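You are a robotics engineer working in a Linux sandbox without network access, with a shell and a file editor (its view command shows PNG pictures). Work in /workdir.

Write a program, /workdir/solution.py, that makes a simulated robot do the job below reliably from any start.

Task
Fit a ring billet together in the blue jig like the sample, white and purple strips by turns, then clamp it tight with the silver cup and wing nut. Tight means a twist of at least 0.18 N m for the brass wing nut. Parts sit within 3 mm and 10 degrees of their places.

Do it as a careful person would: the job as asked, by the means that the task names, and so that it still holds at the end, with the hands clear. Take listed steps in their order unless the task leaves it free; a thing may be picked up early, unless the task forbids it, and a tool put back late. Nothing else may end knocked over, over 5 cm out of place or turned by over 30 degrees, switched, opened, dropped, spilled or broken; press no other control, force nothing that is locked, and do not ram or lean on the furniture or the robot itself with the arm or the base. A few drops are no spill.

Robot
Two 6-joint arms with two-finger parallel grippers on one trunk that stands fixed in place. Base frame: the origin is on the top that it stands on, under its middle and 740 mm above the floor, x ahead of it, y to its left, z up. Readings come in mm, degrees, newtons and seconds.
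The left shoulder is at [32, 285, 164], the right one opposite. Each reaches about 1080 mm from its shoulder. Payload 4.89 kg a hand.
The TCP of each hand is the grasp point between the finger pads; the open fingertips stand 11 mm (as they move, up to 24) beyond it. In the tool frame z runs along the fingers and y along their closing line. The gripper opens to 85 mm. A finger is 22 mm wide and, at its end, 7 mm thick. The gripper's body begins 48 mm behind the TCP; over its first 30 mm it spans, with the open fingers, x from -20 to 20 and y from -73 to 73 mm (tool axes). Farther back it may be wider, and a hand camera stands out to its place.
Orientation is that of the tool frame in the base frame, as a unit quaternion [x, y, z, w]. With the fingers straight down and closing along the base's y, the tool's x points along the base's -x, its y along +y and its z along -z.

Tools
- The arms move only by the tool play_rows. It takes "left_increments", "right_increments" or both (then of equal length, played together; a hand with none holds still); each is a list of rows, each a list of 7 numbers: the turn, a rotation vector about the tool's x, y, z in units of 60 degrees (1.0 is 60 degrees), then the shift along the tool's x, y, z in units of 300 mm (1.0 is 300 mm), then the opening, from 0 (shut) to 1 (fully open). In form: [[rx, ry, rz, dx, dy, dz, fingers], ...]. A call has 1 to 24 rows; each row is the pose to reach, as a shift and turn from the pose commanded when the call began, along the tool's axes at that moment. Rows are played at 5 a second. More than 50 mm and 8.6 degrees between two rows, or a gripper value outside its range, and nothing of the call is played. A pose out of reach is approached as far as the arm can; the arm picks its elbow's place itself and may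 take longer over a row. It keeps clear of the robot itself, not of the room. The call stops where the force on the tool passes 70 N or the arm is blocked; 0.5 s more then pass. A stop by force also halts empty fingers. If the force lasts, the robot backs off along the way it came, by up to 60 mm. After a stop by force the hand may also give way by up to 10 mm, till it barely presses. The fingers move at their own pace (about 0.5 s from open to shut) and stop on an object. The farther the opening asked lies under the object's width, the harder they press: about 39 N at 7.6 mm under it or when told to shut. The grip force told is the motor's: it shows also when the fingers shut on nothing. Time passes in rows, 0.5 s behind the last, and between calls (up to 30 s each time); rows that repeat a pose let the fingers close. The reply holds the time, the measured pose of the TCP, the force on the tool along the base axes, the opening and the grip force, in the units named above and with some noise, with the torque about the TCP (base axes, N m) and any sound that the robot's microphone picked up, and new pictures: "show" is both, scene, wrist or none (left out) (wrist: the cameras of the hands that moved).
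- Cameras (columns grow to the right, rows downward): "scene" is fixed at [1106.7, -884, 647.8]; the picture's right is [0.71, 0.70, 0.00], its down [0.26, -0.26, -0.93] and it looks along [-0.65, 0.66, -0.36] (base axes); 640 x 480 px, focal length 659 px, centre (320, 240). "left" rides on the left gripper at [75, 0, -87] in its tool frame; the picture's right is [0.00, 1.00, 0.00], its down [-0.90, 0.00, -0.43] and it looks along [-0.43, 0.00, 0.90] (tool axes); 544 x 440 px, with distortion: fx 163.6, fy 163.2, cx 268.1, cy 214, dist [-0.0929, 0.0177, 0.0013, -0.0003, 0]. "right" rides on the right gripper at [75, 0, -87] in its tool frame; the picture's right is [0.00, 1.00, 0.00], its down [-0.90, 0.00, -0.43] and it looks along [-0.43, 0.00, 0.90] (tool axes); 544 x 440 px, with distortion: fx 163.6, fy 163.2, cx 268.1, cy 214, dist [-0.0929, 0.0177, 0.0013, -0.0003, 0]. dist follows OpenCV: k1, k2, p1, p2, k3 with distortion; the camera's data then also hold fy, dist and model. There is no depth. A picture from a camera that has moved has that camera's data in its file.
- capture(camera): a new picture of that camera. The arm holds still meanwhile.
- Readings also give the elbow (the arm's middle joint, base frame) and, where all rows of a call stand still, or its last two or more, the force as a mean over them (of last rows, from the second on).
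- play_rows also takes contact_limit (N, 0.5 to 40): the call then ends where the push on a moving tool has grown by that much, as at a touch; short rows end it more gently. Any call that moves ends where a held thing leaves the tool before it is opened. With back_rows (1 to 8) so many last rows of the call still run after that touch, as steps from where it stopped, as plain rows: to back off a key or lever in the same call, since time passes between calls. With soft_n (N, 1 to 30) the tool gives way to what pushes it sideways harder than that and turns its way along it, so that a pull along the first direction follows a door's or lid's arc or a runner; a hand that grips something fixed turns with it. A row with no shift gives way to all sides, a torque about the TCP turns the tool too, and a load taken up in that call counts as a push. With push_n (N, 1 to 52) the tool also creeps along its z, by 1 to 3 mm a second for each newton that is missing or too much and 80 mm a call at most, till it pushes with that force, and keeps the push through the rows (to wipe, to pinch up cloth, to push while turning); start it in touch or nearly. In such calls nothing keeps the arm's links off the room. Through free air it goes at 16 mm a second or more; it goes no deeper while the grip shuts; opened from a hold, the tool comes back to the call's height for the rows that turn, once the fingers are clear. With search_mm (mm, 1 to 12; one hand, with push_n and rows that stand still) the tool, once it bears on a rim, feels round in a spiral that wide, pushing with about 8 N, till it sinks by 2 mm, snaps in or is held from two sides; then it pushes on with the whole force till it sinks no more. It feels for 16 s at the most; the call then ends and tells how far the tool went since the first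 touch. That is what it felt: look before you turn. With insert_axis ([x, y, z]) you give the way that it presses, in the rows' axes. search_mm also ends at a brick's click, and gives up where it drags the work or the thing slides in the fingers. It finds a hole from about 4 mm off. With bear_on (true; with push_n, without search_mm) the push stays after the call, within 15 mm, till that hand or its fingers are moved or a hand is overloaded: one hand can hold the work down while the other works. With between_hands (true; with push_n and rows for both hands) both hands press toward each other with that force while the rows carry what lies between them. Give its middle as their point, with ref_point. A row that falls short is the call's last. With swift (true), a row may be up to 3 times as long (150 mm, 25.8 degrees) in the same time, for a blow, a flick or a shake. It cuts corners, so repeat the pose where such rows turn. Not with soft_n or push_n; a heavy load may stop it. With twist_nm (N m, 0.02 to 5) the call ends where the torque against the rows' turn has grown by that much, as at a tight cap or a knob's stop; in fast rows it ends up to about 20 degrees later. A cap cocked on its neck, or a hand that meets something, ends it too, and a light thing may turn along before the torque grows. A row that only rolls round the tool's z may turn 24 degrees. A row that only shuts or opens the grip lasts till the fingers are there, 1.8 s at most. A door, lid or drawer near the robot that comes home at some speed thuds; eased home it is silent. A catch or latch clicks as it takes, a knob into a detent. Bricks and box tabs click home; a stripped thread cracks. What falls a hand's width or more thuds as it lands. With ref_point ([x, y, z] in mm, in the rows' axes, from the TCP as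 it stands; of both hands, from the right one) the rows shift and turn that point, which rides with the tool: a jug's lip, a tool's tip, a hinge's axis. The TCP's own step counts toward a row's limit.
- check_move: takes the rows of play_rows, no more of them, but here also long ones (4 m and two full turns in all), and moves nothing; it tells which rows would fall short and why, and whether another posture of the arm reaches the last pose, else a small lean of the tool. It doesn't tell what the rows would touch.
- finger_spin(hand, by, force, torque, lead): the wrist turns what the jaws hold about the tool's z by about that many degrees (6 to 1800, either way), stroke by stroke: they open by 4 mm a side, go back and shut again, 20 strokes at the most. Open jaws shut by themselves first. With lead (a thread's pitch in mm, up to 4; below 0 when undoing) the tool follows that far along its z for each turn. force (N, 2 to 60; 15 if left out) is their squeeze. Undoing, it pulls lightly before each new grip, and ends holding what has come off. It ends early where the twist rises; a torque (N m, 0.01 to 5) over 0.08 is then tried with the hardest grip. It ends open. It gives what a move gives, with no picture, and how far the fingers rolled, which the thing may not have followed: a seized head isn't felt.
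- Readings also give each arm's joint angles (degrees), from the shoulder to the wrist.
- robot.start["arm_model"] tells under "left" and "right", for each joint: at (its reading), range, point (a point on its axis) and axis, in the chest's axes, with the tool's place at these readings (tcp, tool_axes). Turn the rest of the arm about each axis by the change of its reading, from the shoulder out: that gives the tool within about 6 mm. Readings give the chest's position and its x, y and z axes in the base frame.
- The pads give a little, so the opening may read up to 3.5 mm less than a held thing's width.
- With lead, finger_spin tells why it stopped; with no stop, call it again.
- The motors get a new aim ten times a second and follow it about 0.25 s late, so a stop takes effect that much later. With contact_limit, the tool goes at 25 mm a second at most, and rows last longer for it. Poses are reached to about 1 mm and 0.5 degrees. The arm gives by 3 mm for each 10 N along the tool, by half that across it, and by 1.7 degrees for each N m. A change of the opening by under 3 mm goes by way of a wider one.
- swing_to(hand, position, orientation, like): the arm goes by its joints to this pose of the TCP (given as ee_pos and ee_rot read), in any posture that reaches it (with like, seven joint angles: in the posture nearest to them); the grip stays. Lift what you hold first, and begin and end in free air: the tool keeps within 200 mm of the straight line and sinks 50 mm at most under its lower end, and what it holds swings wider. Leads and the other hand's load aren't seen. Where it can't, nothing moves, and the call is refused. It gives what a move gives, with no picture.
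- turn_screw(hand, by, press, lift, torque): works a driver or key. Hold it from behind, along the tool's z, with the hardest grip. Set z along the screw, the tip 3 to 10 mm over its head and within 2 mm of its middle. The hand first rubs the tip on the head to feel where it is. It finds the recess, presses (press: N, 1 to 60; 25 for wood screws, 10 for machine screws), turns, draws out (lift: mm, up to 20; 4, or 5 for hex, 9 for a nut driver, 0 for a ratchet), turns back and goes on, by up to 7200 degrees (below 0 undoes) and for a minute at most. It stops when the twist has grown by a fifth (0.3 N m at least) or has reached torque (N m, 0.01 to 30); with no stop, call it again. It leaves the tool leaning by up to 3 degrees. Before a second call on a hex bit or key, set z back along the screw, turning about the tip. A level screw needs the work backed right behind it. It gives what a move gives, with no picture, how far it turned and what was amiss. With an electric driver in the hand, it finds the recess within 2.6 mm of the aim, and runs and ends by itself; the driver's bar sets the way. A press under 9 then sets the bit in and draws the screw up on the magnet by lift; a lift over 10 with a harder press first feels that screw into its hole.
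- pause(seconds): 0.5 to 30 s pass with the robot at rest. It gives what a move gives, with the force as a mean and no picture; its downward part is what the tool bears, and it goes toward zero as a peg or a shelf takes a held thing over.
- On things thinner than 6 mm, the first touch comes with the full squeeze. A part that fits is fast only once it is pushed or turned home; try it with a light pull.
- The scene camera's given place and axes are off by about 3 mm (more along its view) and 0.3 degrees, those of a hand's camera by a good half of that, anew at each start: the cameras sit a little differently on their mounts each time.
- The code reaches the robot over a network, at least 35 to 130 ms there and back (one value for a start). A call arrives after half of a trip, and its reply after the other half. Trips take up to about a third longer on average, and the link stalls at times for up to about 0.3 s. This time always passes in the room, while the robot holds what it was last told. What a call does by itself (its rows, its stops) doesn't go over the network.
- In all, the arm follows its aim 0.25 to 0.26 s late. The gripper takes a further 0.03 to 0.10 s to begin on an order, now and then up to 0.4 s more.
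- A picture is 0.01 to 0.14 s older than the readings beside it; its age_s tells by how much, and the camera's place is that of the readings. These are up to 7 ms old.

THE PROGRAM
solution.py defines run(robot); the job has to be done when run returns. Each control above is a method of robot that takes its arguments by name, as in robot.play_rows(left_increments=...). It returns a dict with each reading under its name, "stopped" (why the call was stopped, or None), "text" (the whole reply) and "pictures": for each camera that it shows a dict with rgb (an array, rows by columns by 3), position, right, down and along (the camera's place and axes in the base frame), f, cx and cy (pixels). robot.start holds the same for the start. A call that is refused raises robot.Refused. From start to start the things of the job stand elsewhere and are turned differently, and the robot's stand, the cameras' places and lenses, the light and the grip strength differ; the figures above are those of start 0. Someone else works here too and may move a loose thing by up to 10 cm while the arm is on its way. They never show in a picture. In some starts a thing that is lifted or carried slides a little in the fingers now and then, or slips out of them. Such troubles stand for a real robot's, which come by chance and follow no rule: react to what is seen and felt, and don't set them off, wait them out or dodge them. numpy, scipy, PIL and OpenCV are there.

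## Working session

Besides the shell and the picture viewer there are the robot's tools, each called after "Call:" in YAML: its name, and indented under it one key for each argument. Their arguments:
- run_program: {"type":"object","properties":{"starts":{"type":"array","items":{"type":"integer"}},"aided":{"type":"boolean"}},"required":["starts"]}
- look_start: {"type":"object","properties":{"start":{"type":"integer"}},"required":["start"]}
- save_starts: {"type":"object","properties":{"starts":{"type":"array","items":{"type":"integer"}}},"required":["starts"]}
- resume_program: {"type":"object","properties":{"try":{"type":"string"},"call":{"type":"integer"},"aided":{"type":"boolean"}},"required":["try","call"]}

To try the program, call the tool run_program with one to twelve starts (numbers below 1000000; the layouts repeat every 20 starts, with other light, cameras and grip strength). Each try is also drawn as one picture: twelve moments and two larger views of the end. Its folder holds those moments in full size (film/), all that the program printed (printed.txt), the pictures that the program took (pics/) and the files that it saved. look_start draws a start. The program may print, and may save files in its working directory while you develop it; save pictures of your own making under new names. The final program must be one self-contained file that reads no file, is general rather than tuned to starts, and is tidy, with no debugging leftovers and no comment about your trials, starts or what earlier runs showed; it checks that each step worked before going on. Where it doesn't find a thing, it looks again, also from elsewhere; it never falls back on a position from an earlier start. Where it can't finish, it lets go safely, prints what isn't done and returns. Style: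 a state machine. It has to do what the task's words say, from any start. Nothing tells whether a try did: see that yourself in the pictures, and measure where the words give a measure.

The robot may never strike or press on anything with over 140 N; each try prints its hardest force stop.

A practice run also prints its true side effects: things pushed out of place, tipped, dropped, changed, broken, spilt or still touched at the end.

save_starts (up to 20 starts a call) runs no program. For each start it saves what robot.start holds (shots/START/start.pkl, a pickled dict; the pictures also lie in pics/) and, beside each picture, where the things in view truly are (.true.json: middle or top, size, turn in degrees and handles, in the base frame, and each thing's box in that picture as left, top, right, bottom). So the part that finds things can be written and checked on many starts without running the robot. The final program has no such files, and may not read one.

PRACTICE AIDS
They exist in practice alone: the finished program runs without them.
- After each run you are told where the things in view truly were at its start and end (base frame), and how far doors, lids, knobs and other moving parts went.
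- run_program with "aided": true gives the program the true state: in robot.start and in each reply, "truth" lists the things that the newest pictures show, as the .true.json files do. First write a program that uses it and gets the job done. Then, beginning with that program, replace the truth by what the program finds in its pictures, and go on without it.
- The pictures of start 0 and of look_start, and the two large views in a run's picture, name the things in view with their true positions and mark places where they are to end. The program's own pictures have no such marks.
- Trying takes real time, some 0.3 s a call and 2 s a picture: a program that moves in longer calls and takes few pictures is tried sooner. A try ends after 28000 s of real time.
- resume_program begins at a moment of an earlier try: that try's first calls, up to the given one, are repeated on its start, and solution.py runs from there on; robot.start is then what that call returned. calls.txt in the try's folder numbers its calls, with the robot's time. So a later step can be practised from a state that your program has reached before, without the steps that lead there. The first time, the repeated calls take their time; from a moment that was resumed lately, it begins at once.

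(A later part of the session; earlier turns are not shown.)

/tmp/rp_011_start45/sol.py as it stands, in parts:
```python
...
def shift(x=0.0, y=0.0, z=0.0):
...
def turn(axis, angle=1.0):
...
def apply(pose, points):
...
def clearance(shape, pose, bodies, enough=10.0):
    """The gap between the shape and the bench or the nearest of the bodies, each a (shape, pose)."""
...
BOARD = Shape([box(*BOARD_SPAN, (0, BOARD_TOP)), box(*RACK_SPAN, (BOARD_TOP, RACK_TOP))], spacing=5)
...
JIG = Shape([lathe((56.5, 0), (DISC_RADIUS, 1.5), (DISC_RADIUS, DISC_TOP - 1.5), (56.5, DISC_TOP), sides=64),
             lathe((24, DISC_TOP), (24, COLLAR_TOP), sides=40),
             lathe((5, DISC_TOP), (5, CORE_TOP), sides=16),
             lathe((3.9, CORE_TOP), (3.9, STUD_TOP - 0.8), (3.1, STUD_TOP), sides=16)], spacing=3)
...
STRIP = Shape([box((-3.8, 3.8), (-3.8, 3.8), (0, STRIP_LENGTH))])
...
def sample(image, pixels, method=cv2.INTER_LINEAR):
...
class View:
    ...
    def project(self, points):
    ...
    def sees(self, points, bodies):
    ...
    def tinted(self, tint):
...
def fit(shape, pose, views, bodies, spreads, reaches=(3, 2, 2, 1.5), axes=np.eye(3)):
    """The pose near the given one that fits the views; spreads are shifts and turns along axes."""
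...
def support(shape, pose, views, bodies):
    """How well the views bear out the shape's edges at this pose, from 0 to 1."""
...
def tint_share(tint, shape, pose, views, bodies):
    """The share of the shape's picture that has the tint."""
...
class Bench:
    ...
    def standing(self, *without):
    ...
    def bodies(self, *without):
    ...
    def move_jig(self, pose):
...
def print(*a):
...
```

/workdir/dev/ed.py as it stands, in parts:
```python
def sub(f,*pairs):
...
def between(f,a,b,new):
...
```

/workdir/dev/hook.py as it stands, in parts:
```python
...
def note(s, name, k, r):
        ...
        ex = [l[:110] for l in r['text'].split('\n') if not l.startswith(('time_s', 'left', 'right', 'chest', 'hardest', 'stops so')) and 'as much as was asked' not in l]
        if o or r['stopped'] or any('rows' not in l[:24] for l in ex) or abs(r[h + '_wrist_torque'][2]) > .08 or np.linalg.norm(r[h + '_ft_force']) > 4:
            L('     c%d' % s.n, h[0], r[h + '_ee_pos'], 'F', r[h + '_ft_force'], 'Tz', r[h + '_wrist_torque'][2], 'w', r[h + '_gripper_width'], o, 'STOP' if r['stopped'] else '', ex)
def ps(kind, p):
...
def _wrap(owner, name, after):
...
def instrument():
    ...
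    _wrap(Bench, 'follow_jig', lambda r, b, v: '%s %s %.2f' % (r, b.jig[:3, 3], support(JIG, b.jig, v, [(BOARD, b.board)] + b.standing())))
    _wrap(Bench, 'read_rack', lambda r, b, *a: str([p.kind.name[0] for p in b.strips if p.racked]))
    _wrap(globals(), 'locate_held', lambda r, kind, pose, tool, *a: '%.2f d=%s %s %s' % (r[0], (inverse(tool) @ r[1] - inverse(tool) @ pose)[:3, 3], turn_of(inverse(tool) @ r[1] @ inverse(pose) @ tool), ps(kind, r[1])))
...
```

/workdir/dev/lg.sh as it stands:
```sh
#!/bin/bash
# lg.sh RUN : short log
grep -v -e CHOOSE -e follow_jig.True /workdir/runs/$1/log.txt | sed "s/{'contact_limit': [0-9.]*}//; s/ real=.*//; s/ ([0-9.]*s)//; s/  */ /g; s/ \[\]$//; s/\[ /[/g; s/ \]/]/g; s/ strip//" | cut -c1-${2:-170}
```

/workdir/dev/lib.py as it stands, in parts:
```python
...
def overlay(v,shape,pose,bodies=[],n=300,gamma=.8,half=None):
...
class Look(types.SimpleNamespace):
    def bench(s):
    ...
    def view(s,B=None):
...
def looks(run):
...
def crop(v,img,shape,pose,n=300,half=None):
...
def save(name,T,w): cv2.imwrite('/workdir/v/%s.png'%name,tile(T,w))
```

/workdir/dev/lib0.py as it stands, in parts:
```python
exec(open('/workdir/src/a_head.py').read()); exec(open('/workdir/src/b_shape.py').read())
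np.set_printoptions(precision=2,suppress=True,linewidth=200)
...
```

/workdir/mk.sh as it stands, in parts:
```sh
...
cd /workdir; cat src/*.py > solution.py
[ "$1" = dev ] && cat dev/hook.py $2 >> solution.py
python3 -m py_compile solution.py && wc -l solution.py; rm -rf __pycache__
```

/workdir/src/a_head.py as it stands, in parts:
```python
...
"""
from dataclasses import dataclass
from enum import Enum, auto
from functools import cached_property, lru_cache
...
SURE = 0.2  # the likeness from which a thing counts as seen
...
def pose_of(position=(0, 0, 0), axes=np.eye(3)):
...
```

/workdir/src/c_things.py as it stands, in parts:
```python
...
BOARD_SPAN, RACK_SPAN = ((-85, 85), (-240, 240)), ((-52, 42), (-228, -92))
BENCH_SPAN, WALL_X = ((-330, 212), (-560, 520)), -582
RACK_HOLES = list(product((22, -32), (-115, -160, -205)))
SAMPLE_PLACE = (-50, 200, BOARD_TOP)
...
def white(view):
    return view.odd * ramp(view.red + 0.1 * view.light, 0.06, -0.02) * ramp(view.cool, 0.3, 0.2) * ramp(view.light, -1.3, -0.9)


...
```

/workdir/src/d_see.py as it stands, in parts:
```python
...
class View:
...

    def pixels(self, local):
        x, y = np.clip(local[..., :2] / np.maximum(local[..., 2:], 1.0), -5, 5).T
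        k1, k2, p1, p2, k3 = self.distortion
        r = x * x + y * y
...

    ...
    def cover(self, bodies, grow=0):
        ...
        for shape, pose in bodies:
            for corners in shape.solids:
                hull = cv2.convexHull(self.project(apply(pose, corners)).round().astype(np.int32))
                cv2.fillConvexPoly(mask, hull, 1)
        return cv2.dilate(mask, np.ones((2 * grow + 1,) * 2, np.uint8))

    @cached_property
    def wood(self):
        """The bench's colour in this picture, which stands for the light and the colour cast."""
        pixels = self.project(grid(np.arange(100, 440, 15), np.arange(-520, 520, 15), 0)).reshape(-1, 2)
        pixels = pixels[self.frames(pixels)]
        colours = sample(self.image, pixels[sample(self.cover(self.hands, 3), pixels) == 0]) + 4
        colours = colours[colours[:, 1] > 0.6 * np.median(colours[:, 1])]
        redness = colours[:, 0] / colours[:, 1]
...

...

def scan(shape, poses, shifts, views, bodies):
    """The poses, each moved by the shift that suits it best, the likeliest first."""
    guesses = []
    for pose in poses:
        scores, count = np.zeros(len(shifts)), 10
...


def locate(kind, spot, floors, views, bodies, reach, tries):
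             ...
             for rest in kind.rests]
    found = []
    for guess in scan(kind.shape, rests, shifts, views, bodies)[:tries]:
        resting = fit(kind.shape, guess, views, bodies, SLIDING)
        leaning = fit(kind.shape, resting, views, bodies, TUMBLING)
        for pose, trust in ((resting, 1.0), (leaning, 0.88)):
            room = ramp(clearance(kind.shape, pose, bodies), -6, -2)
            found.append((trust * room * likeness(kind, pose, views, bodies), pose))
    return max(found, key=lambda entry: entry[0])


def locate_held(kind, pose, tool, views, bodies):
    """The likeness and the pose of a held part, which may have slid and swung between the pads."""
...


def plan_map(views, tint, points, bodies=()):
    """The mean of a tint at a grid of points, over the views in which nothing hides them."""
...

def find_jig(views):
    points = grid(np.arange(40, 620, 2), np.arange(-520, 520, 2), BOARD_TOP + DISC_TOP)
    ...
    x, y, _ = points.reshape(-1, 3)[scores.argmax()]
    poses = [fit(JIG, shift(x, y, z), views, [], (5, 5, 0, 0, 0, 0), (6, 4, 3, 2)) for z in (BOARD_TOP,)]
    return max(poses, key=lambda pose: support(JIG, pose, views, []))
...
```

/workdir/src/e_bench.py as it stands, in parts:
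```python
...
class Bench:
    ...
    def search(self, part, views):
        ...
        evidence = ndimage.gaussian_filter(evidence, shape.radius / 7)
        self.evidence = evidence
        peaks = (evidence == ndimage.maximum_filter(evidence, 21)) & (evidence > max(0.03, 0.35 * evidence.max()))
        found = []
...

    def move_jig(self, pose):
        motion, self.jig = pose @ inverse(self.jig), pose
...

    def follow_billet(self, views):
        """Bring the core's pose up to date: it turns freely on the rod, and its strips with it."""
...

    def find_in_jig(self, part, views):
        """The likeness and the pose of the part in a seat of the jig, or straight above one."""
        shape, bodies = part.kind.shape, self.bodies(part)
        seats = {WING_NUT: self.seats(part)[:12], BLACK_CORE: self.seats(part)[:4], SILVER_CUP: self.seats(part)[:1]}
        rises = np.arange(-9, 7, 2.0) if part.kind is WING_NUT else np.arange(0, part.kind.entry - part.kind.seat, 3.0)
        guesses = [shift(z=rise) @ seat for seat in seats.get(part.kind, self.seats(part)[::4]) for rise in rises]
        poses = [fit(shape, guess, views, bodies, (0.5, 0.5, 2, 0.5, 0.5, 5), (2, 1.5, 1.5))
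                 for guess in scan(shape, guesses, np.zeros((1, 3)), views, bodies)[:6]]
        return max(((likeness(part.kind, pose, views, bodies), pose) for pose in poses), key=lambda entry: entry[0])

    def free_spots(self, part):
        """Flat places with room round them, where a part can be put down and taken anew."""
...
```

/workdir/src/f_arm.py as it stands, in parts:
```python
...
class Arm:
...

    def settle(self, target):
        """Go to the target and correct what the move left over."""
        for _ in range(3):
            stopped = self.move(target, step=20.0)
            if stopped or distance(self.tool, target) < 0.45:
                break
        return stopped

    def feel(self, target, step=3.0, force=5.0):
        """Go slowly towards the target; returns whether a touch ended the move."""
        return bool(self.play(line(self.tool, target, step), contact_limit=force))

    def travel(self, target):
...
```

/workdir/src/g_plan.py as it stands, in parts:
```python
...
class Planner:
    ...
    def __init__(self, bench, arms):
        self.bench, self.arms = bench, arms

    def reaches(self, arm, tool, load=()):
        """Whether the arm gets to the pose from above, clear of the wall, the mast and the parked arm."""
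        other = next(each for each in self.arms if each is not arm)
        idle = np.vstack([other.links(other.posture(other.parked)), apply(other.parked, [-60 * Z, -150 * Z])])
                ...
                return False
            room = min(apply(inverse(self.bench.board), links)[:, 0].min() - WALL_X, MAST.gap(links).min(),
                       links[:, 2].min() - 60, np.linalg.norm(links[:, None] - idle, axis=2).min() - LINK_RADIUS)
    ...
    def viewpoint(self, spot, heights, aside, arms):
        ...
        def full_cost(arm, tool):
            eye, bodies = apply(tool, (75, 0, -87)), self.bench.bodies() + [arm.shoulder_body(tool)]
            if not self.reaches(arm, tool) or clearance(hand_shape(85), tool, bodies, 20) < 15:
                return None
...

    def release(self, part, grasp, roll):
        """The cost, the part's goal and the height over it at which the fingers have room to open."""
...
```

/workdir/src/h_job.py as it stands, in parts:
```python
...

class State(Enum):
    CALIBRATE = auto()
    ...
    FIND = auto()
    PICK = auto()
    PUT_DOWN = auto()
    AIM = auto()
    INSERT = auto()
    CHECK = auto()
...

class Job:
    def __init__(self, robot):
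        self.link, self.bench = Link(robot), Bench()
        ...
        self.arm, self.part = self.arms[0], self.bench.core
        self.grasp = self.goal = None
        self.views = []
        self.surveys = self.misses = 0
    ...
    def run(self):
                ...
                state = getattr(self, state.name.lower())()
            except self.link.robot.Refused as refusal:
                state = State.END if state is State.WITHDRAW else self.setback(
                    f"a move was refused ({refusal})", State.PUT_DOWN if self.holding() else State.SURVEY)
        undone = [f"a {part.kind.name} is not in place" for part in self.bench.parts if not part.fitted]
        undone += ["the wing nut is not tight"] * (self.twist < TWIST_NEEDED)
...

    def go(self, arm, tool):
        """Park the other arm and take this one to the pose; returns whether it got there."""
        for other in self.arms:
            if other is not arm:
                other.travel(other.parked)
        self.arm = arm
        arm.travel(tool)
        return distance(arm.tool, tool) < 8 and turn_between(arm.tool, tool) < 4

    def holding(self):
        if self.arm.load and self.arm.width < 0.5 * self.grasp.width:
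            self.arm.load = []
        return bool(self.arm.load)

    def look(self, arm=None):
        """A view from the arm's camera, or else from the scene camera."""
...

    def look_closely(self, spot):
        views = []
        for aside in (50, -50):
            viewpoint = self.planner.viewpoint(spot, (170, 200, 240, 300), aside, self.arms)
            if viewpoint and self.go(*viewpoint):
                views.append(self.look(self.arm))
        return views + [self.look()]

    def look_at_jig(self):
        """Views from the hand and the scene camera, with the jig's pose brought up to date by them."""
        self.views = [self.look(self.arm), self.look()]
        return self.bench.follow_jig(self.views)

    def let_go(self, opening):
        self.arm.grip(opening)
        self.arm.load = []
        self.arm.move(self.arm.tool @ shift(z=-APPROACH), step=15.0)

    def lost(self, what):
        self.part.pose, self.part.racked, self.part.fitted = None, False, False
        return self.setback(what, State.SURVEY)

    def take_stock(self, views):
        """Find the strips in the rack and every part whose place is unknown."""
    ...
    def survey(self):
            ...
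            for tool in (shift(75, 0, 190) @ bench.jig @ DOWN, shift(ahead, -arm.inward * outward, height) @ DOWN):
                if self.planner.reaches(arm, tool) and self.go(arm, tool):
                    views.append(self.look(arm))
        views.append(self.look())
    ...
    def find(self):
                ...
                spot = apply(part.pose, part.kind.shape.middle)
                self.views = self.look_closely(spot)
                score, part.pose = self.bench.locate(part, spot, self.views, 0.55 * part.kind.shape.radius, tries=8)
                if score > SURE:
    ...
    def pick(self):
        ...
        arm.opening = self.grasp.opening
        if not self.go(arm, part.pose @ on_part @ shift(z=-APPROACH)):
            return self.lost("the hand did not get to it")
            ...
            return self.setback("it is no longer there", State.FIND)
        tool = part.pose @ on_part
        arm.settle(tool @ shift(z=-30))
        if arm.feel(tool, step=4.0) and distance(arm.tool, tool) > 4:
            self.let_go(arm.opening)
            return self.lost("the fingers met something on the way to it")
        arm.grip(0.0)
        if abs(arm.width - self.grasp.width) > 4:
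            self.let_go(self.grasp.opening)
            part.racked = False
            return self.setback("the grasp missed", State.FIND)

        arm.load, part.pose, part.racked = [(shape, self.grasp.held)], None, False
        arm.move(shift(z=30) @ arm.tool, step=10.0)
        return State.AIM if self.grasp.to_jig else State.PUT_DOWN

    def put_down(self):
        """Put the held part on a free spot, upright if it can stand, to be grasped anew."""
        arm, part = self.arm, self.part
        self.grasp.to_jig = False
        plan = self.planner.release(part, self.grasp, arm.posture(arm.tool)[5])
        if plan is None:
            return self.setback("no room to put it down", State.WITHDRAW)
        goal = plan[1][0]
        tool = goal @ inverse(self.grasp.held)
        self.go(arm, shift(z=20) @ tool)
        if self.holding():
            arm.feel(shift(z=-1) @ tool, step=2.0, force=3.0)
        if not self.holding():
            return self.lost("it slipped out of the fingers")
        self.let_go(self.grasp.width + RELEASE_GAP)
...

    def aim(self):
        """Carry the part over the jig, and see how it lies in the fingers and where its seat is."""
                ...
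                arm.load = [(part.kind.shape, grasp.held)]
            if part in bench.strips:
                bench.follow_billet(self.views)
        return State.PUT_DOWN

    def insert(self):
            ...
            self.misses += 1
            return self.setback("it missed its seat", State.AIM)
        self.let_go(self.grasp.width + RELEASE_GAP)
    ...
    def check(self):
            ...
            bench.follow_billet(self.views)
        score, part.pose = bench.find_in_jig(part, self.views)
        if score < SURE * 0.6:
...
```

View /workdir/v/a.png

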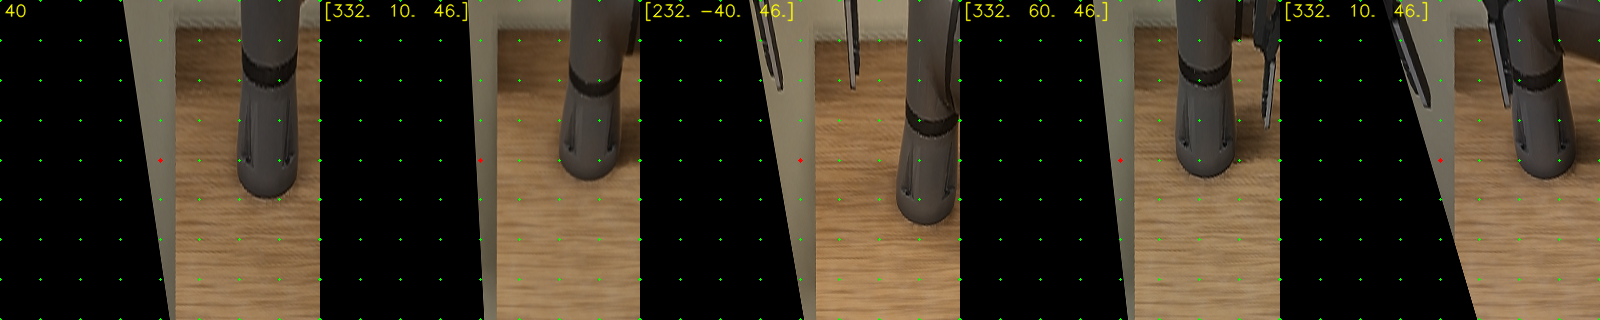

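```bash
cd /workdir/dev; cat > t12.py <<'E'
from lib import *
T=[]
for run in ('011_start41','011_start45','011_start42','011_start40'):
    LL=looks(run); l=[l for l in LL if l.state=='pick' and l.part==1][0]; B=l.bench(); v=l.view(B); p=B.parts[1]
    pose=p.pose
    if run=='011_start42':
        l=[l for l in LL if l.state=='check' and l.part==1][0]; B=l.bench(); v=l.view(B); p=B.parts[1]; pose=shift(196,-36.5,25)@turn(Z,135)
    bo=B.bodies(p)
    print(run,support(STRIP,pose,[v],bo),tint_share(white,STRIP,pose,[v],bo),v.wood)
    P=apply(pose,STRIP.inside); P=P[v.sees(P,bo+v.hands)]; print(np.percentile(sample(v.tones,v.project(P)),(10,50,90),axis=0).T.ravel(),sample(v.odd,v.project(P)).mean())
    T+=[crop(v,v.pic['rgb'],STRIP,pose,half=60),overlay(v,STRIP,pose,bo,half=60),crop(v,v.odd,STRIP,pose,half=60),crop(v,v.tinted(white),STRIP,pose,half=60)]
save('a',T,4)
E
python3 t12.py && echo ok
```

```text
011_start41 0.13774558283804977 0.08609801 [157.62 130.34  97.97]
[-0.96 -0.54  0.05 -0.07  0.12  0.17 -0.33 -0.29  0.02] 0.8616256
011_start45 0.20744367766248012 0.17797384 [180.71 145.47 106.5 ]
[-0.87 -0.63  0.01 -0.07  0.12  0.14 -0.35 -0.27  0.01] 0.83542264
011_start42 0.24637722901041484 0.7760393 [147.3  116.21  80.34]
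[-0.13 -0.01  0.06 -0.16 -0.13 -0.12  0.09  0.11  0.18] 1.0
011_start40 0.3249670815124014 0.7124523 [139.53 108.93  78.59]
[-0.09  0.13  0.25 -0.12 -0.08 -0.04  0.01  0.02  0.07] 0.7419539
ok
```

View /workdir/v/a.png

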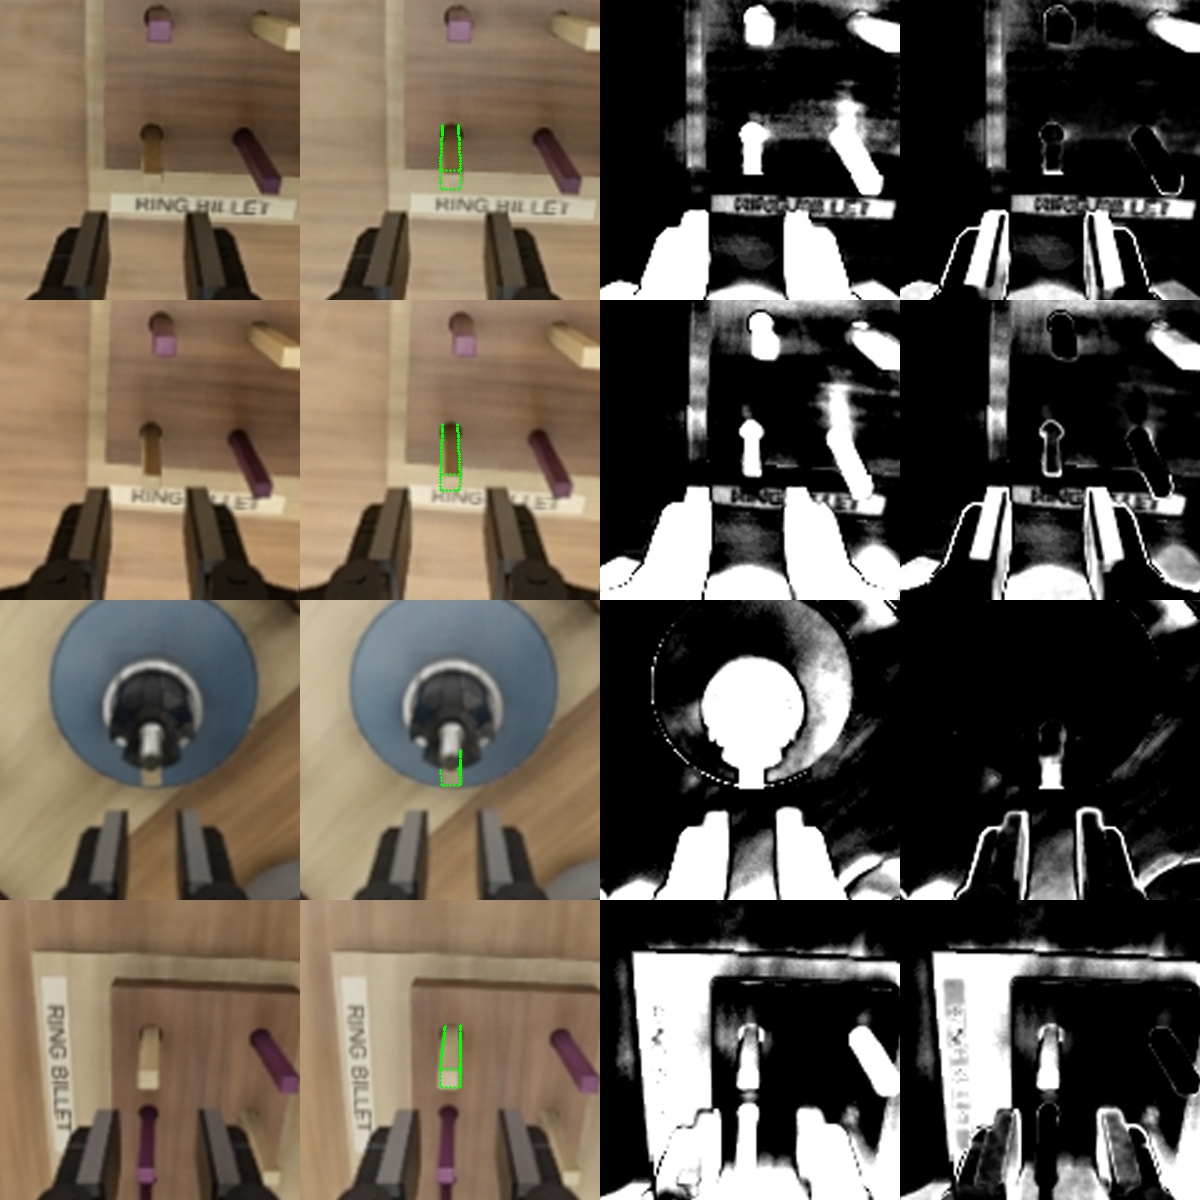

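```bash
cd /workdir/dev; cat > t12.py <<'E'
from lib import *
T=[]
LL=looks('011_start40'); jig0=LL[12].jig
for run in ('011_start40','011_start42'):
  LL=looks(run); jig0=LL[12].jig; out=[]
  for l in LL:
    if l.state in('aim','check') and l.cam!='scene' and l.n>62:
        B=l.bench(); B.move_jig(jig0); V=[l.view(B),LL[l.i+1].view(B)]; bo=[(BOARD,B.board)]+B.standing()
        p=fit(JIG,jig0,V,bo,(3,3,0,0,0,0)); out.append('%d %s %.2f %.2f'%(l.n,(p-jig0)[:2,3].round(1),support(JIG,jig0,V,bo),support(JIG,p,V,bo)))
        if run.endswith('40') and l.n in(246,247): T+=[overlay(v,JIG,jig0,bo,n=400) for v in V]+[crop(V[0],V[0].pic['rgb'],JIG,jig0,n=400)]
        if run.endswith('40') and l.n in(161,162): P=B.parts[l.part].pose; T+=[crop(V[0],V[0].pic['rgb'],STRIP,P,n=400)]+[overlay(v,STRIP,P,[],n=400) for v in V]
  print(' | '.join(out))
save('a',T,3)
E
python3 t12.py && echo ok
```

```text
81 [ 0.2 -0. ] 0.55 0.55 | 91 [0.3 0. ] 0.49 0.49 | 102 [ 0.  -0.2] 0.55 0.55 | 112 [ 0.2 -0.2] 0.53 0.53 | 122 [-0.1 -0.2] 0.54 0.54 | 132 [0.2 0. ] 0.53 0.53 | 143 [0.4 0.2] 0.54 0.55 | 150 [0.  0.3] 0.54 0.54 | 161 [0.3 0. ] 0.57 0.58 | 164 [0.5 0.2] 0.55 0.56 | 172 [ 0.6 -0.1] 0.56 0.57 | 182 [ 0.6 -0.4] 0.52 0.53 | 203 [-0.4  0.4] 0.49 0.50 | 212 [-0.1 -0. ] 0.49 0.49 | 221 [ 0.3 -0.7] 0.50 0.51 | 230 [ 0.2 -0.5] 0.48 0.49 | 246 [-1.9  0.6] 0.48 0.49 | 249 [-2.4  0.9] 0.47 0.50 | 252 [-0.8  0.2] 0.50 0.50 | 260 [-0.2 -0.1] 0.48 0.48 | 268 [-1.9  0.6] 0.47 0.50 | 271 [-1.5  0.2] 0.50 0.50 | 274 [-1.9  0.6] 0.47 0.51 | 284 [ 1.  -0.4] 0.46 0.49 | 310 [ 0.5 -0.6] 0.46 0.51 | 317 [ 0.1 -0.2] 0.48 0.48 | 341 [-0.4 -0.3] 0.49 0.51 | 350 [ 0.1 -0.1] 0.49 0.49
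66 [ 0.1 -0.2] 0.49 0.49 | 85 [ 0.  -0.1] 0.45 0.45 | 93 [-0.  -0.3] 0.44 0.44 | 104 [-0.1  0.1] 0.44 0.44 | 114 [-0.1  0.2] 0.45 0.46 | 125 [-0.4 -0.3] 0.49 0.50 | 134 [-0.1  0.1] 0.48 0.48 | 143 [ 0.3 -0.7] 0.45 0.47 | 150 [-0.1 -0.2] 0.47 0.47
ok
```

View /workdir/v/a.png

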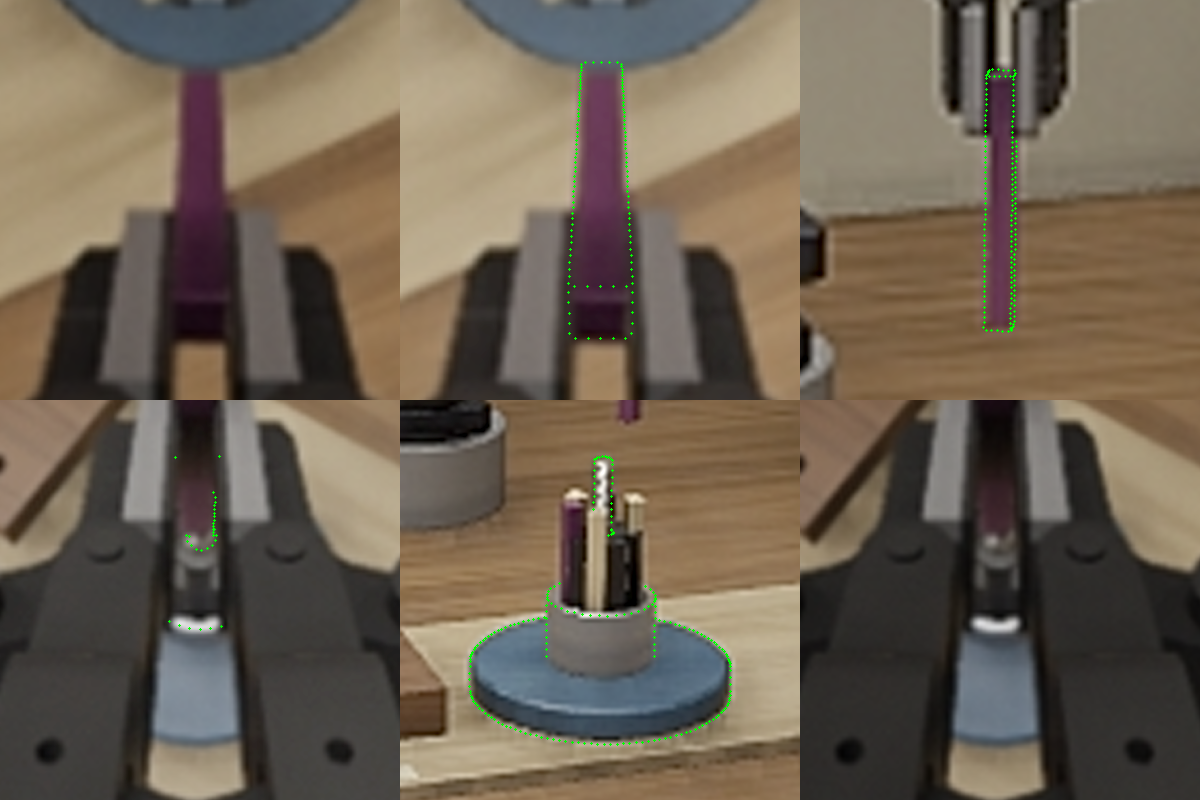

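```bash
cd /workdir/dev; python3 - <<'E'
from ed import *
sub('a_head.py',("from dataclasses import dataclass\n","from copy import copy\nfrom dataclasses import dataclass\n"))
sub('c_things.py',("BENCH_SPAN, WALL_X = ((-330, 212), (-560, 520)), -582\n","BENCH_SPAN = ((-330, 212), (-560, 520))\nROOM_CORNER = (-582, -680)  # the wall behind the bench and the shelf to its right\n"),
("""    return view.odd * ramp(view.red + 0.1 * view.light, 0.06, -0.02) * ramp(view.cool, 0.3, 0.2) * ramp(view.light, -1.3, -0.9)
""","""    pale = ramp(view.red + 0.3 * np.minimum(view.light, 0), 0.06, -0.02)  # shaded sides look warmer
    return view.odd * pale * ramp(view.cool, 0.3, 0.2) * ramp(view.light, -1.3, -0.9)
"""))
sub('d_see.py',
("""        x, y = np.clip(local[..., :2] / np.maximum(local[..., 2:], 1.0), -5, 5).T
""","""        x, y, depth = local.T
        x, y = (x, y) / np.maximum(depth, np.hypot(x, y) / 3 + 1e-6)
"""),
("""    def pixels(self, local):""","""    def carried(self, motion, tint):
        \"\"\"This view of a held part, as if it had been taken after the hand made the motion.\"\"\"
        self.tinted(tint)
        view = copy(self)
        view.carrier, view.hands = motion @ self.carrier, [(shape, motion @ pose) for shape, pose in self.hands]
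        return view

    def pixels(self, local):"""),
("""        pixels = self.project(grid(np.arange(100, 440, 15), np.arange(-520, 520, 15), 0)).reshape(-1, 2)
        pixels = pixels[self.frames(pixels)]
        colours = sample(self.image, pixels[sample(self.cover(self.hands, 3), pixels) == 0]) + 4
""","""        points = grid(np.arange(100, 440, 15), np.arange(-520, 520, 15), 0).reshape(-1, 3)
        points = points[self.sees(points, self.hands)]
        colours = (sample(self.image, self.project(points)) if len(points) > 20 else self.image.reshape(-1, 3)) + 4
"""),
("""            for corners in shape.solids:
                hull = cv2.convexHull(self.project(apply(pose, corners)).round().astype(np.int32))
                cv2.fillConvexPoly(mask, hull, 1)
""","""            for corners in shape.solids:
                local = apply(inverse(self.pose) @ pose, corners)
                ahead = local[local[:, 2] > 0]
                if len(ahead):
                    cv2.fillConvexPoly(mask, cv2.convexHull(self.pixels(ahead).round().astype(np.int32)), 1)
"""))
between('d_see.py','def locate_held','def plan_map','''def locate_near(kind, pose, views, bodies):
    """The likeness and the pose of a resting part, which may have been pushed a little."""
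    shifts = grid(np.arange(-15, 16, 1.5), np.arange(-15, 16, 1.5), 0).reshape(-1, 3)
    stayed = fit(kind.shape, pose, views, bodies, (1, 1, 0, 0, 0, 3))
    pushed = fit(kind.shape, scan(kind.shape, [pose], shifts, views, bodies)[0], views, bodies, SLIDING)
    return likeliest(kind, [(1.0, stayed), (0.8, pushed)], views, bodies)


def locate_held(kind, pose, tool, views):
    """The likeness and the pose of a held part, which may have slid and swung between the pads."""
    pinch, axes = tool @ shift(z=14) @ turn(X, 90), tool[:3, :3]
    swings = [about(pinch, angle) @ pose for angle in range(-36, 37, 3)]
    slides = np.array(list(product(np.arange(-9, 10, 1.5), [0], np.arange(-9, 16, 1.5)))) @ axes.T
    guesses = [(1.0, 0.3, pose)] + [(0.85, 3, guess) for guess in scan(kind.shape, swings, slides, views, [])[:3]]
    return likeliest(kind, [(trust, fit(kind.shape, guess, views, [], (slack, 0.2, slack, 0.3, 2 * slack, 1), axes=axes))
                            for trust, slack, guess in guesses], views, [])


''')
sub('d_see.py',("def scan(shape,",'''def likeliest(kind, guesses, views, bodies):
    """The best of the guesses, each a (trust, pose), as its likeness times its trust and its pose."""
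    return max(((trust * likeness(kind, pose, views, bodies), pose) for trust, pose in guesses), key=lambda entry: entry[0])


def scan(shape,'''),
("""    found = []
    for guess in scan(kind.shape, rests, shifts, views, bodies)[:tries]:""","""    guesses = []
    for guess in scan(kind.shape, rests, shifts, views, bodies)[:tries]:"""),
("""        for pose, trust in ((resting, 1.0), (leaning, 0.88)):
            room = ramp(clearance(kind.shape, pose, bodies), -6, -2)
            found.append((trust * room * likeness(kind, pose, views, bodies), pose))
    return max(found, key=lambda entry: entry[0])
""","""        guesses += [(trust * ramp(clearance(kind.shape, pose, bodies), -6, -2), pose)
                    for trust, pose in ((1.0, resting), (0.88, leaning))]
    return likeliest(kind, guesses, views, bodies)
"""),
("""def find_jig(views):""","""def find_jig(views, floors=(BOARD_TOP,)):"""),
("for z in (BOARD_TOP,)]","for z in floors]"))
sub('e_bench.py',("        self.evidence = evidence\n",""))
between('e_bench.py','    def move_jig','    def follow_billet','''    def jig_is_there(self, views):
        """Whether the views show the jig where it was."""
        bodies = [(BOARD, self.board)] + self.standing()
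        nearby = fit(JIG, self.jig, views, bodies, (3, 3, 0, 0, 0, 0))
        return support(JIG, self.jig, views, bodies) > max(SURE, 0.85 * support(JIG, nearby, views, bodies))

    def follow_jig(self, views):
        """Bring the jig's pose up to date, with all that is in it; False if it is not in sight."""
        fitted = [part for part in self.parts if part.fitted]
        for guess in (lambda: self.jig, lambda: find_jig(views, (BOARD_TOP, 0))):
            pose = guess()
            if pose is None:
                break
            riders = [(part.kind.shape, pose @ inverse(self.jig) @ part.pose) for part in fitted]
            bodies = [(BOARD, self.board)] + self.standing(*fitted) + riders
            pose = fit(JIG, pose, views, bodies, (3, 3, 0, 0, 0, 0), (5, 3, 2, 2, 1.5))
            if support(JIG, pose, views, bodies) > 1.5 * SURE:
                for part in fitted:
                    part.pose = pose @ inverse(self.jig) @ part.pose
                self.jig = pose
                return True
        return False

''')
between('e_bench.py','    def find_in_jig','    def free_spots','''    def find_in_jig(self, part, views):
        """The likeness and the pose of the part in a seat of the jig, or straight above one."""
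        kind, bodies = part.kind, self.bodies(part)
        distinct = {WING_NUT: slice(12), BLACK_CORE: slice(4), SILVER_CUP: slice(1)}.get(kind, slice(0, None, 4))
        rises = np.outer(np.arange(-8 if kind is WING_NUT else 0, kind.entry - kind.seat + 2, 1.5), Z)
        seats = self.seats(part)[distinct]
        guesses = scan(kind.shape, seats, rises, views, bodies)[:4] + scan(kind.shape, seats, rises[:1], views, bodies)[:6]
        return likeliest(kind, [(1.0, fit(kind.shape, guess, views, bodies, (0.5, 0.5, 1, 0.5, 0.5, 5), (2, 1.5, 1.5)))
                                for guess in guesses], views, bodies)

''')
sub('f_arm.py',
('''    def settle(self, target):
        """Go to the target and correct what the move left over."""
        for _ in range(3):
            stopped = self.move(target, step=20.0)
            if stopped or distance(self.tool, target) < 0.45:
                break
        return stopped
''','''    def settle(self, target, slack=0.45):
        """Go to the target and correct what the move left over."""
        for _ in range(4):
            if self.move(target, step=20.0) or np.linalg.norm((self.tool - target)[:3, 3] * (1, 1, 0.3)) < slack:
                break
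'''),
('''        return bool(self.play(line(self.tool, target, step), contact_limit=force))
''','''        return any(self.play(line(self.tool, stage, step), contact_limit=force)
                   for stage in line(self.tool, target, 20.0, 180.0))
'''))
sub('g_plan.py',
("        self.bench, self.arms = bench, arms\n","        self.bench, self.arms = bench, arms\n        self.shunned = []  # each an arm and a pose that it did not get to\n"),
("clear of the wall, the mast and the parked arm.\"\"\"\n","clear of the room, the mast and the parked arm.\"\"\"\n        if any(each is arm and distance(pose, tool) < 40 and turn_between(pose, tool) < 40 for each, pose in self.shunned):\n            return False\n"),
("apply(inverse(self.bench.board), links)[:, 0].min() - WALL_X","(apply(inverse(self.bench.board), links)[:, :2] - ROOM_CORNER).min()"),
("clearance(hand_shape(85), tool","clearance(hand_shape(0, 40, 85), tool"))

between('h_job.py','class State','class State(Enum)','') if False else None
sub('h_job.py',
("class Job:\n","class Blocked(Exception):\n    \"\"\"An arm did not get where it was sent.\"\"\"\n\n\nclass Job:\n"),
("""            except self.link.robot.Refused as refusal:
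                state = State.END if state is State.WITHDRAW else self.setback(
                    f"a move was refused ({refusal})", State.PUT_DOWN if self.holding() else State.SURVEY)
""","""            except (Blocked, self.link.robot.Refused) as trouble:
                remedy = State.PUT_DOWN if self.holding() else state if state is State.CALIBRATE else State.SURVEY
                state = State.END if state is State.WITHDRAW else self.setback(f"a move failed ({trouble})", remedy)
"""),
("    PICK = auto()\n    PUT_DOWN = auto()\n","    PICK = auto()\n    PUT_DOWN = auto()\n    REVIEW_JIG = auto()\n"))
between('h_job.py','    def go(','    def look(self','''    def go(self, arm, tool):
        """Park the other arm and take this one to the pose."""
        for each, target in [(other, other.parked) for other in self.arms if other is not arm] + [(arm, tool)]:
            stopped = each.travel(target)
            if distance(each.tool, target) > 10 or turn_between(each.tool, target) > 5:
                self.planner.shunned.append((each, target))
                raise Blocked(stopped or f"the {each.name} arm fell short")
        self.arm = arm

    def holding(self):
        if self.grasp and self.grasp.arm.width < 0.5 * self.grasp.width:
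            self.grasp.arm.load = []
        return any(arm.load for arm in self.arms)

''')
between('h_job.py','    def look_closely','    def let_go','''    def look_closely(self, spot):
        """Take views of a spot from two sides with a free hand, and from the scene camera."""
        self.views = []
        for aside in (50, -50):
            viewpoint = self.planner.viewpoint(spot, (170, 200, 240, 300), aside, [arm for arm in self.arms if not arm.load])
            if viewpoint:
                self.go(*viewpoint)
                self.views.append(self.look(self.arm))
        self.views.append(self.look())

    def look_at_jig(self):
        """Bring the poses of the jig and of the billet in it up to date; False if they are not in sight."""
        bench = self.bench
        for _ in range(2):
            before = bench.jig
            self.look_closely(apply(before, CORE_TOP * Z))
            if bench.follow_jig(self.views) and distance(before, bench.jig) < 10:
                if bench.core.fitted and self.part in bench.strips:
                    bench.follow_billet(self.views)
                return True
        return False

''')
sub('h_job.py',("                self.views = self.look_closely(spot)\n","                self.look_closely(spot)\n"),
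("""                if self.planner.reaches(arm, tool) and self.go(arm, tool):
""","""                if self.planner.reaches(arm, tool):
                    self.go(arm, tool)
"""),
("""        if part in bench.strips:
            bench.follow_billet(self.views)
        score, part.pose = bench.find_in_jig""","        score, part.pose = bench.find_in_jig"),
("        arm, part = self.arm, self.part\n        self.grasp.to_jig = False","        arm, part = self.grasp.arm, self.part\n        self.grasp.to_jig = False"),
("        self.grasp = self.goal = None\n","        self.grasp = self.goal = self.doubted = None\n"))
between('h_job.py','        if not self.go(arm, part.pose @ on_part','    def put_down','''        tool = part.pose @ on_part
        self.go(arm, tool @ shift(z=-APPROACH))

        seen_twice = self.doubted is not None and np.linalg.norm(self.doubted - apply(part.pose, shape.middle)) < 3
        if not part.racked and not seen_twice:
            score, pose = locate_near(part.kind, part.pose, [self.look(arm), self.look()], bodies)
            if score < SURE * 0.6 or distance(pose, part.pose) > 3:
                self.doubted = apply(part.pose, shape.middle)
                return self.setback("it is no longer there", State.FIND)
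        self.doubted = None

        arm.settle(tool @ shift(z=-30), slack=1.0)
        if arm.feel(tool, step=4.0) and distance(arm.tool, tool) > 4:
            self.let_go(arm.opening)
            return self.lost("the fingers met something on the way to it")
        arm.grip(0.0)
        if abs(arm.width - self.grasp.width) > 4:
            self.let_go(self.grasp.opening)
            return self.lost("the grasp missed")

        error = inverse(arm.tool) @ tool
        self.grasp.held = shift(error[0, 3], 0, error[2, 3]) @ turn(Y, turn_of(error)[1]) @ self.grasp.held
        arm.load, part.pose, part.racked = [(shape, self.grasp.held)], None, False
        arm.move(shift(z=30) @ arm.tool, step=10.0)
        return State.AIM if self.grasp.to_jig else State.PUT_DOWN

''')
between('h_job.py','    def aim(','        if not self.holding():\n            self.let_go(self.grasp.width','''    def review_jig(self):
        """With a part in one hand, have the other look where its seat is now."""
        return State.AIM if self.look_at_jig() else self.setback("the jig is not in sight", State.PUT_DOWN)

    def aim(self):
        """Carry the part over the jig, and see how it lies in the fingers."""
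        arm, part, grasp, bench = self.grasp.arm, self.part, self.grasp, self.bench
        for looks in range(4):
            plan = self.planner.release(part, grasp, arm.posture(arm.tool)[5])
            if plan is None:
                break
            seat, lift = plan[1]
            self.goal = shift(z=lift) @ seat
            hover = shift(z=TRAVEL_HEIGHT - seat[2, 3]) @ seat @ inverse(grasp.held)
            if looks and distance(arm.tool, hover) < 15 and turn_between(arm.tool, hover) < 8:
                return State.INSERT

            shown = []
            for tool in self.planner.side_shows(arm, hover, self.cameras["scene"].mount[:3, 3]) + [hover]:
                self.go(arm, tool)
                if not self.holding():
                    return self.lost("it slipped out of the fingers")
                shown.append((arm.tool, self.look()))
            views = [view.carried(arm.tool @ inverse(tool), part.kind.tint) for tool, view in shown] + [self.look(arm)]
            score, pose = locate_held(part.kind, arm.tool @ grasp.held, arm.tool, views)
            if score > SURE / 2:
                grasp.held = inverse(arm.tool) @ pose
                arm.load = [(part.kind.shape, grasp.held)]
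            if not bench.jig_is_there(views[-2:]):
                return self.setback("the jig has moved", State.REVIEW_JIG)
        return State.PUT_DOWN

    def insert(self):
        """Lower the part into its seat by touch."""
        arm, kind, held, bench = self.arm, self.part.kind, self.grasp.held, self.bench

        def tool_for(height):
            return shift(z=height - bench.height(self.goal)) @ self.goal @ inverse(held)

        arm.settle(tool_for(STUD_TOP + 10), slack=1.0)
        if self.holding() and not arm.feel(tool_for(kind.entry + 3), step=4.0):
            arm.settle(tool_for(kind.entry + 3))
            arm.feel(tool_for(bench.height(self.goal)), step=2.0 if kind is WING_NUT else 3.0)
        entered = bench.height(arm.tool @ held) < kind.entry - 3
        if self.holding() and not entered and self.misses:
            arm.play([arm.tool] * 2, push_n=8, search_mm=3, insert_axis=(-arm.tool[2, :3]).tolist())
            entered = bench.height(arm.tool @ held) < kind.entry - 3
''')
sub('h_job.py',('return self.setback("it missed its seat", State.AIM)','return self.setback("it missed its seat", State.REVIEW_JIG)'))
sub('g_plan.py',("    def release(self",'''    def side_shows(self, arm, tool, eye):
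        """A further pose, if one is needed, at which the eye can see a part swing between the pads."""
        def side_on(pose):
            return abs(unit(eye - pose[:3, 3]) @ pose[:3, 1])

        turned = [about(pose_of(tool[:3, 3]), angle) @ tool for angle in (-60, 60) if side_on(tool) < 0.5]
        return sorted((pose for pose in turned if self.reaches(arm, pose, arm.load)), key=side_on)[-1:]

    def release(self'''))
sub('dev/hook.py',("    _wrap(Bench, 'read_rack'","    _wrap(Bench, 'jig_is_there', lambda r, b, *a: '' if r else 'NO')\n    _wrap(globals(), 'locate_near', lambda r, kind, pose, *a: '%.2f d=%.1f %s' % (r[0], distance(pose, r[1]), ps(kind, r[1])))\n    _wrap(Bench, 'read_rack'"),
("        if o or r['stopped']","        if set(o) - {'contact_limit'} or r['stopped']"))
E
cd ..; ./mk.sh dev
```

```text
1660 solution.py
```

Call:
run_program:
  starts: [41,42,45,47]
  aided: true

```text
start 41: the program ran to its end; ended at 530 s after 371 calls; force stops 0; side effects: none; picture: runs/012_start41/film.png
truly, at the start (base frame, mm): blue billet jig middle [282.0, 60.0, 64.0], turned 90.0 degrees; slotted black core middle [420.0, 235.0, 30.0], turned -111.0 degrees; white maple strip middle [304.0, -145.0, 46.0], turned 90.0 degrees; purple purpleheart strip middle [304.0, -100.0, 46.0], turned 90.0 degrees; white maple strip middle [250.0, -100.0, 46.0], turned 90.0 degrees; purple purpleheart strip middle [304.0, -55.0, 46.0], turned 90.0 degrees; white maple strip middle [250.0, -55.0, 46.0], turned 90.0 degrees; purple purpleheart strip middle [250.0, -145.0, 46.0], turned 90.0 degrees; silver clamp cup middle [452.0, 133.0, 8.0], turned -89.0 degrees; brass wing nut middle [352.0, 274.0, 19.0], turned -41.0 degrees
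truly, at the end (base frame, mm): blue billet jig middle [282.0, 60.0, 64.0], turned 90.0 degrees; slotted black core middle [282.0, 60.0, 55.0], turned -150.0 degrees; purple purpleheart strip middle [294.0, 68.0, 62.0], turned 120.0 degrees; white maple strip middle [294.0, 53.0, 62.0], turned 59.0 degrees; purple purpleheart strip middle [281.0, 46.0, 62.0], turned 91.0 degrees; silver clamp cup middle [281.0, 60.0, 98.0], turned -105.0 degrees; brass wing nut middle [282.0, 60.0, 116.0], turned 76.0 degrees
Done: billet clamped with 0.30 N m

start 42: the program ran to its end; ended at 514 s after 353 calls; force stops 0; side effects: none; picture: runs/012_start42/film.png
truly, at the start (base frame, mm): blue billet jig middle [206.0, -47.0, 64.0], turned 45.0 degrees; slotted black core middle [373.0, -228.0, 30.0], turned 100.0 degrees; white maple strip middle [254.0, -245.0, 46.0], turned 90.0 degrees; purple purpleheart strip middle [254.0, -200.0, 46.0], turned 90.0 degrees; white maple strip middle [200.0, -200.0, 46.0], turned 90.0 degrees; purple purpleheart strip middle [254.0, -155.0, 46.0], turned 90.0 degrees; white maple strip middle [200.0, -155.0, 46.0], turned 90.0 degrees; purple purpleheart strip middle [200.0, -245.0, 46.0], turned 90.0 degrees; silver clamp cup middle [274.0, 72.0, 17.0], turned 90.0 degrees; brass wing nut middle [397.0, 143.0, 10.0], turned -163.0 degrees; ring billet board middle [232.0, -40.0, 16.0], turned 90.0 degrees; glued sample billet middle [182.0, 160.0, 46.0], turned 90.0 degrees
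truly, at the end (base frame, mm): blue billet jig middle [207.0, -47.0, 64.0], turned 44.0 degrees; slotted black core middle [207.0, -47.0, 55.0], turned 133.0 degrees; white maple strip middle [221.0, -44.0, 62.0], turned 102.0 degrees; purple purpleheart strip middle [217.0, -58.0, 62.0], turned 133.0 degrees; white maple strip middle [203.0, -61.0, 62.0], turned 74.0 degrees; silver clamp cup middle [207.0, -47.0, 98.0], turned 87.0 degrees; brass wing nut middle [207.0, -47.0, 116.0], turned -108.0 degrees
Done: billet clamped with 0.36 N m

start 45: the program ran to its end; ended at 636 s after 415 calls; force stops 0; side effects: none; picture: runs/012_start45/film.png
truly, at the start (base frame, mm): blue billet jig middle [332.0, 60.0, 64.0], turned 90.0 degrees; slotted black core middle [193.0, 122.0, 18.0], turned 3.0 degrees; white maple strip middle [354.0, -145.0, 46.0], turned 90.0 degrees; purple purpleheart strip middle [354.0, -100.0, 46.0], turned 90.0 degrees; white maple strip middle [300.0, -100.0, 46.0], turned 90.0 degrees; purple purpleheart strip middle [354.0, -55.0, 46.0], turned 90.0 degrees; white maple strip middle [300.0, -55.0, 46.0], turned 90.0 degrees; purple purpleheart strip middle [300.0, -145.0, 46.0], turned 90.0 degrees; silver clamp cup middle [490.0, 135.0, 8.0], turned -40.0 degrees; brass wing nut middle [510.0, 216.0, 10.0], turned 85.0 degrees; glued sample billet middle [282.0, 260.0, 46.0], turned 90.0 degrees
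truly, at the end (base frame, mm): blue billet jig middle [332.0, 60.0, 64.0], turned 90.0 degrees; slotted black core middle [332.0, 60.0, 55.0], turned -123.0 degrees; purple purpleheart strip middle [324.0, 48.0, 62.0], turned 146.0 degrees; white maple strip middle [339.0, 47.0, 62.0], turned 117.0 degrees; purple purpleheart strip middle [346.0, 59.0, 62.0], turned 87.0 degrees; silver clamp cup middle [332.0, 59.0, 98.0], turned -57.0 degrees; brass wing nut middle [332.0, 60.0, 116.0], turned -100.0 degrees
white strip: it missed its seat
wing nut: it is no longer there
Done: billet clamped with 0.33 N m

start 47: the program ran to its end; ended at 707 s after 441 calls; force stops 0; side effects: none; picture: runs/012_start47/film.png
truly, at the start (base frame, mm): blue billet jig middle [332.0, 10.0, 64.0], turned 90.0 degrees; slotted black core middle [475.0, 134.0, 30.0], turned -175.0 degrees; white maple strip middle [354.0, -195.0, 46.0], turned 90.0 degrees; purple purpleheart strip middle [354.0, -150.0, 46.0], turned 90.0 degrees; white maple strip middle [300.0, -150.0, 46.0], turned 90.0 degrees; purple purpleheart strip middle [354.0, -105.0, 46.0], turned 90.0 degrees; white maple strip middle [300.0, -105.0, 46.0], turned 90.0 degrees; purple purpleheart strip middle [300.0, -195.0, 46.0], turned 90.0 degrees; silver clamp cup middle [359.0, 123.0, 17.0], turned -83.0 degrees; brass wing nut middle [384.0, 241.0, 19.0], turned 71.0 degrees; glued sample billet middle [282.0, 210.0, 46.0], turned 90.0 degrees; ring billet board middle [332.0, 10.0, 16.0], turned 90.0 degrees
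truly, at the end (base frame, mm): blue billet jig middle [332.0, 10.0, 64.0], turned 90.0 degrees; slotted black core middle [332.0, 10.0, 55.0], turned 166.0 degrees; purple purpleheart strip middle [336.0, -4.0, 62.0], turned 105.0 degrees; purple purpleheart strip middle [343.0, 20.0, 62.0], turned 133.0 degrees; white maple strip middle [346.0, 6.0, 62.0], turned 74.0 degrees; purple purpleheart strip middle [318.0, 13.0, 62.0], turned 77.0 degrees; silver clamp cup middle [332.0, 10.0, 98.0], turned -87.0 degrees; brass wing nut middle [330.0, 261.0, 9.0], turned 49.0 degrees
wing nut: a move failed (stopped in row 7 (left hand): the held thing left the tool; the commanded pose is now the measured one)
wing nut: no room to grasp it
wing nut: a move failed (the left arm fell short)
wing nut: a move failed (the left arm fell short)
wing nut: not found
wing nut: no room to grasp it
wing nut: no room to grasp it
wing nut: no room to grasp it
wing nut: no room to grasp it
wing nut: no room to grasp it
wing nut: no room to grasp it
Not done: a wing nut is not in place; the wing nut is not tight
```

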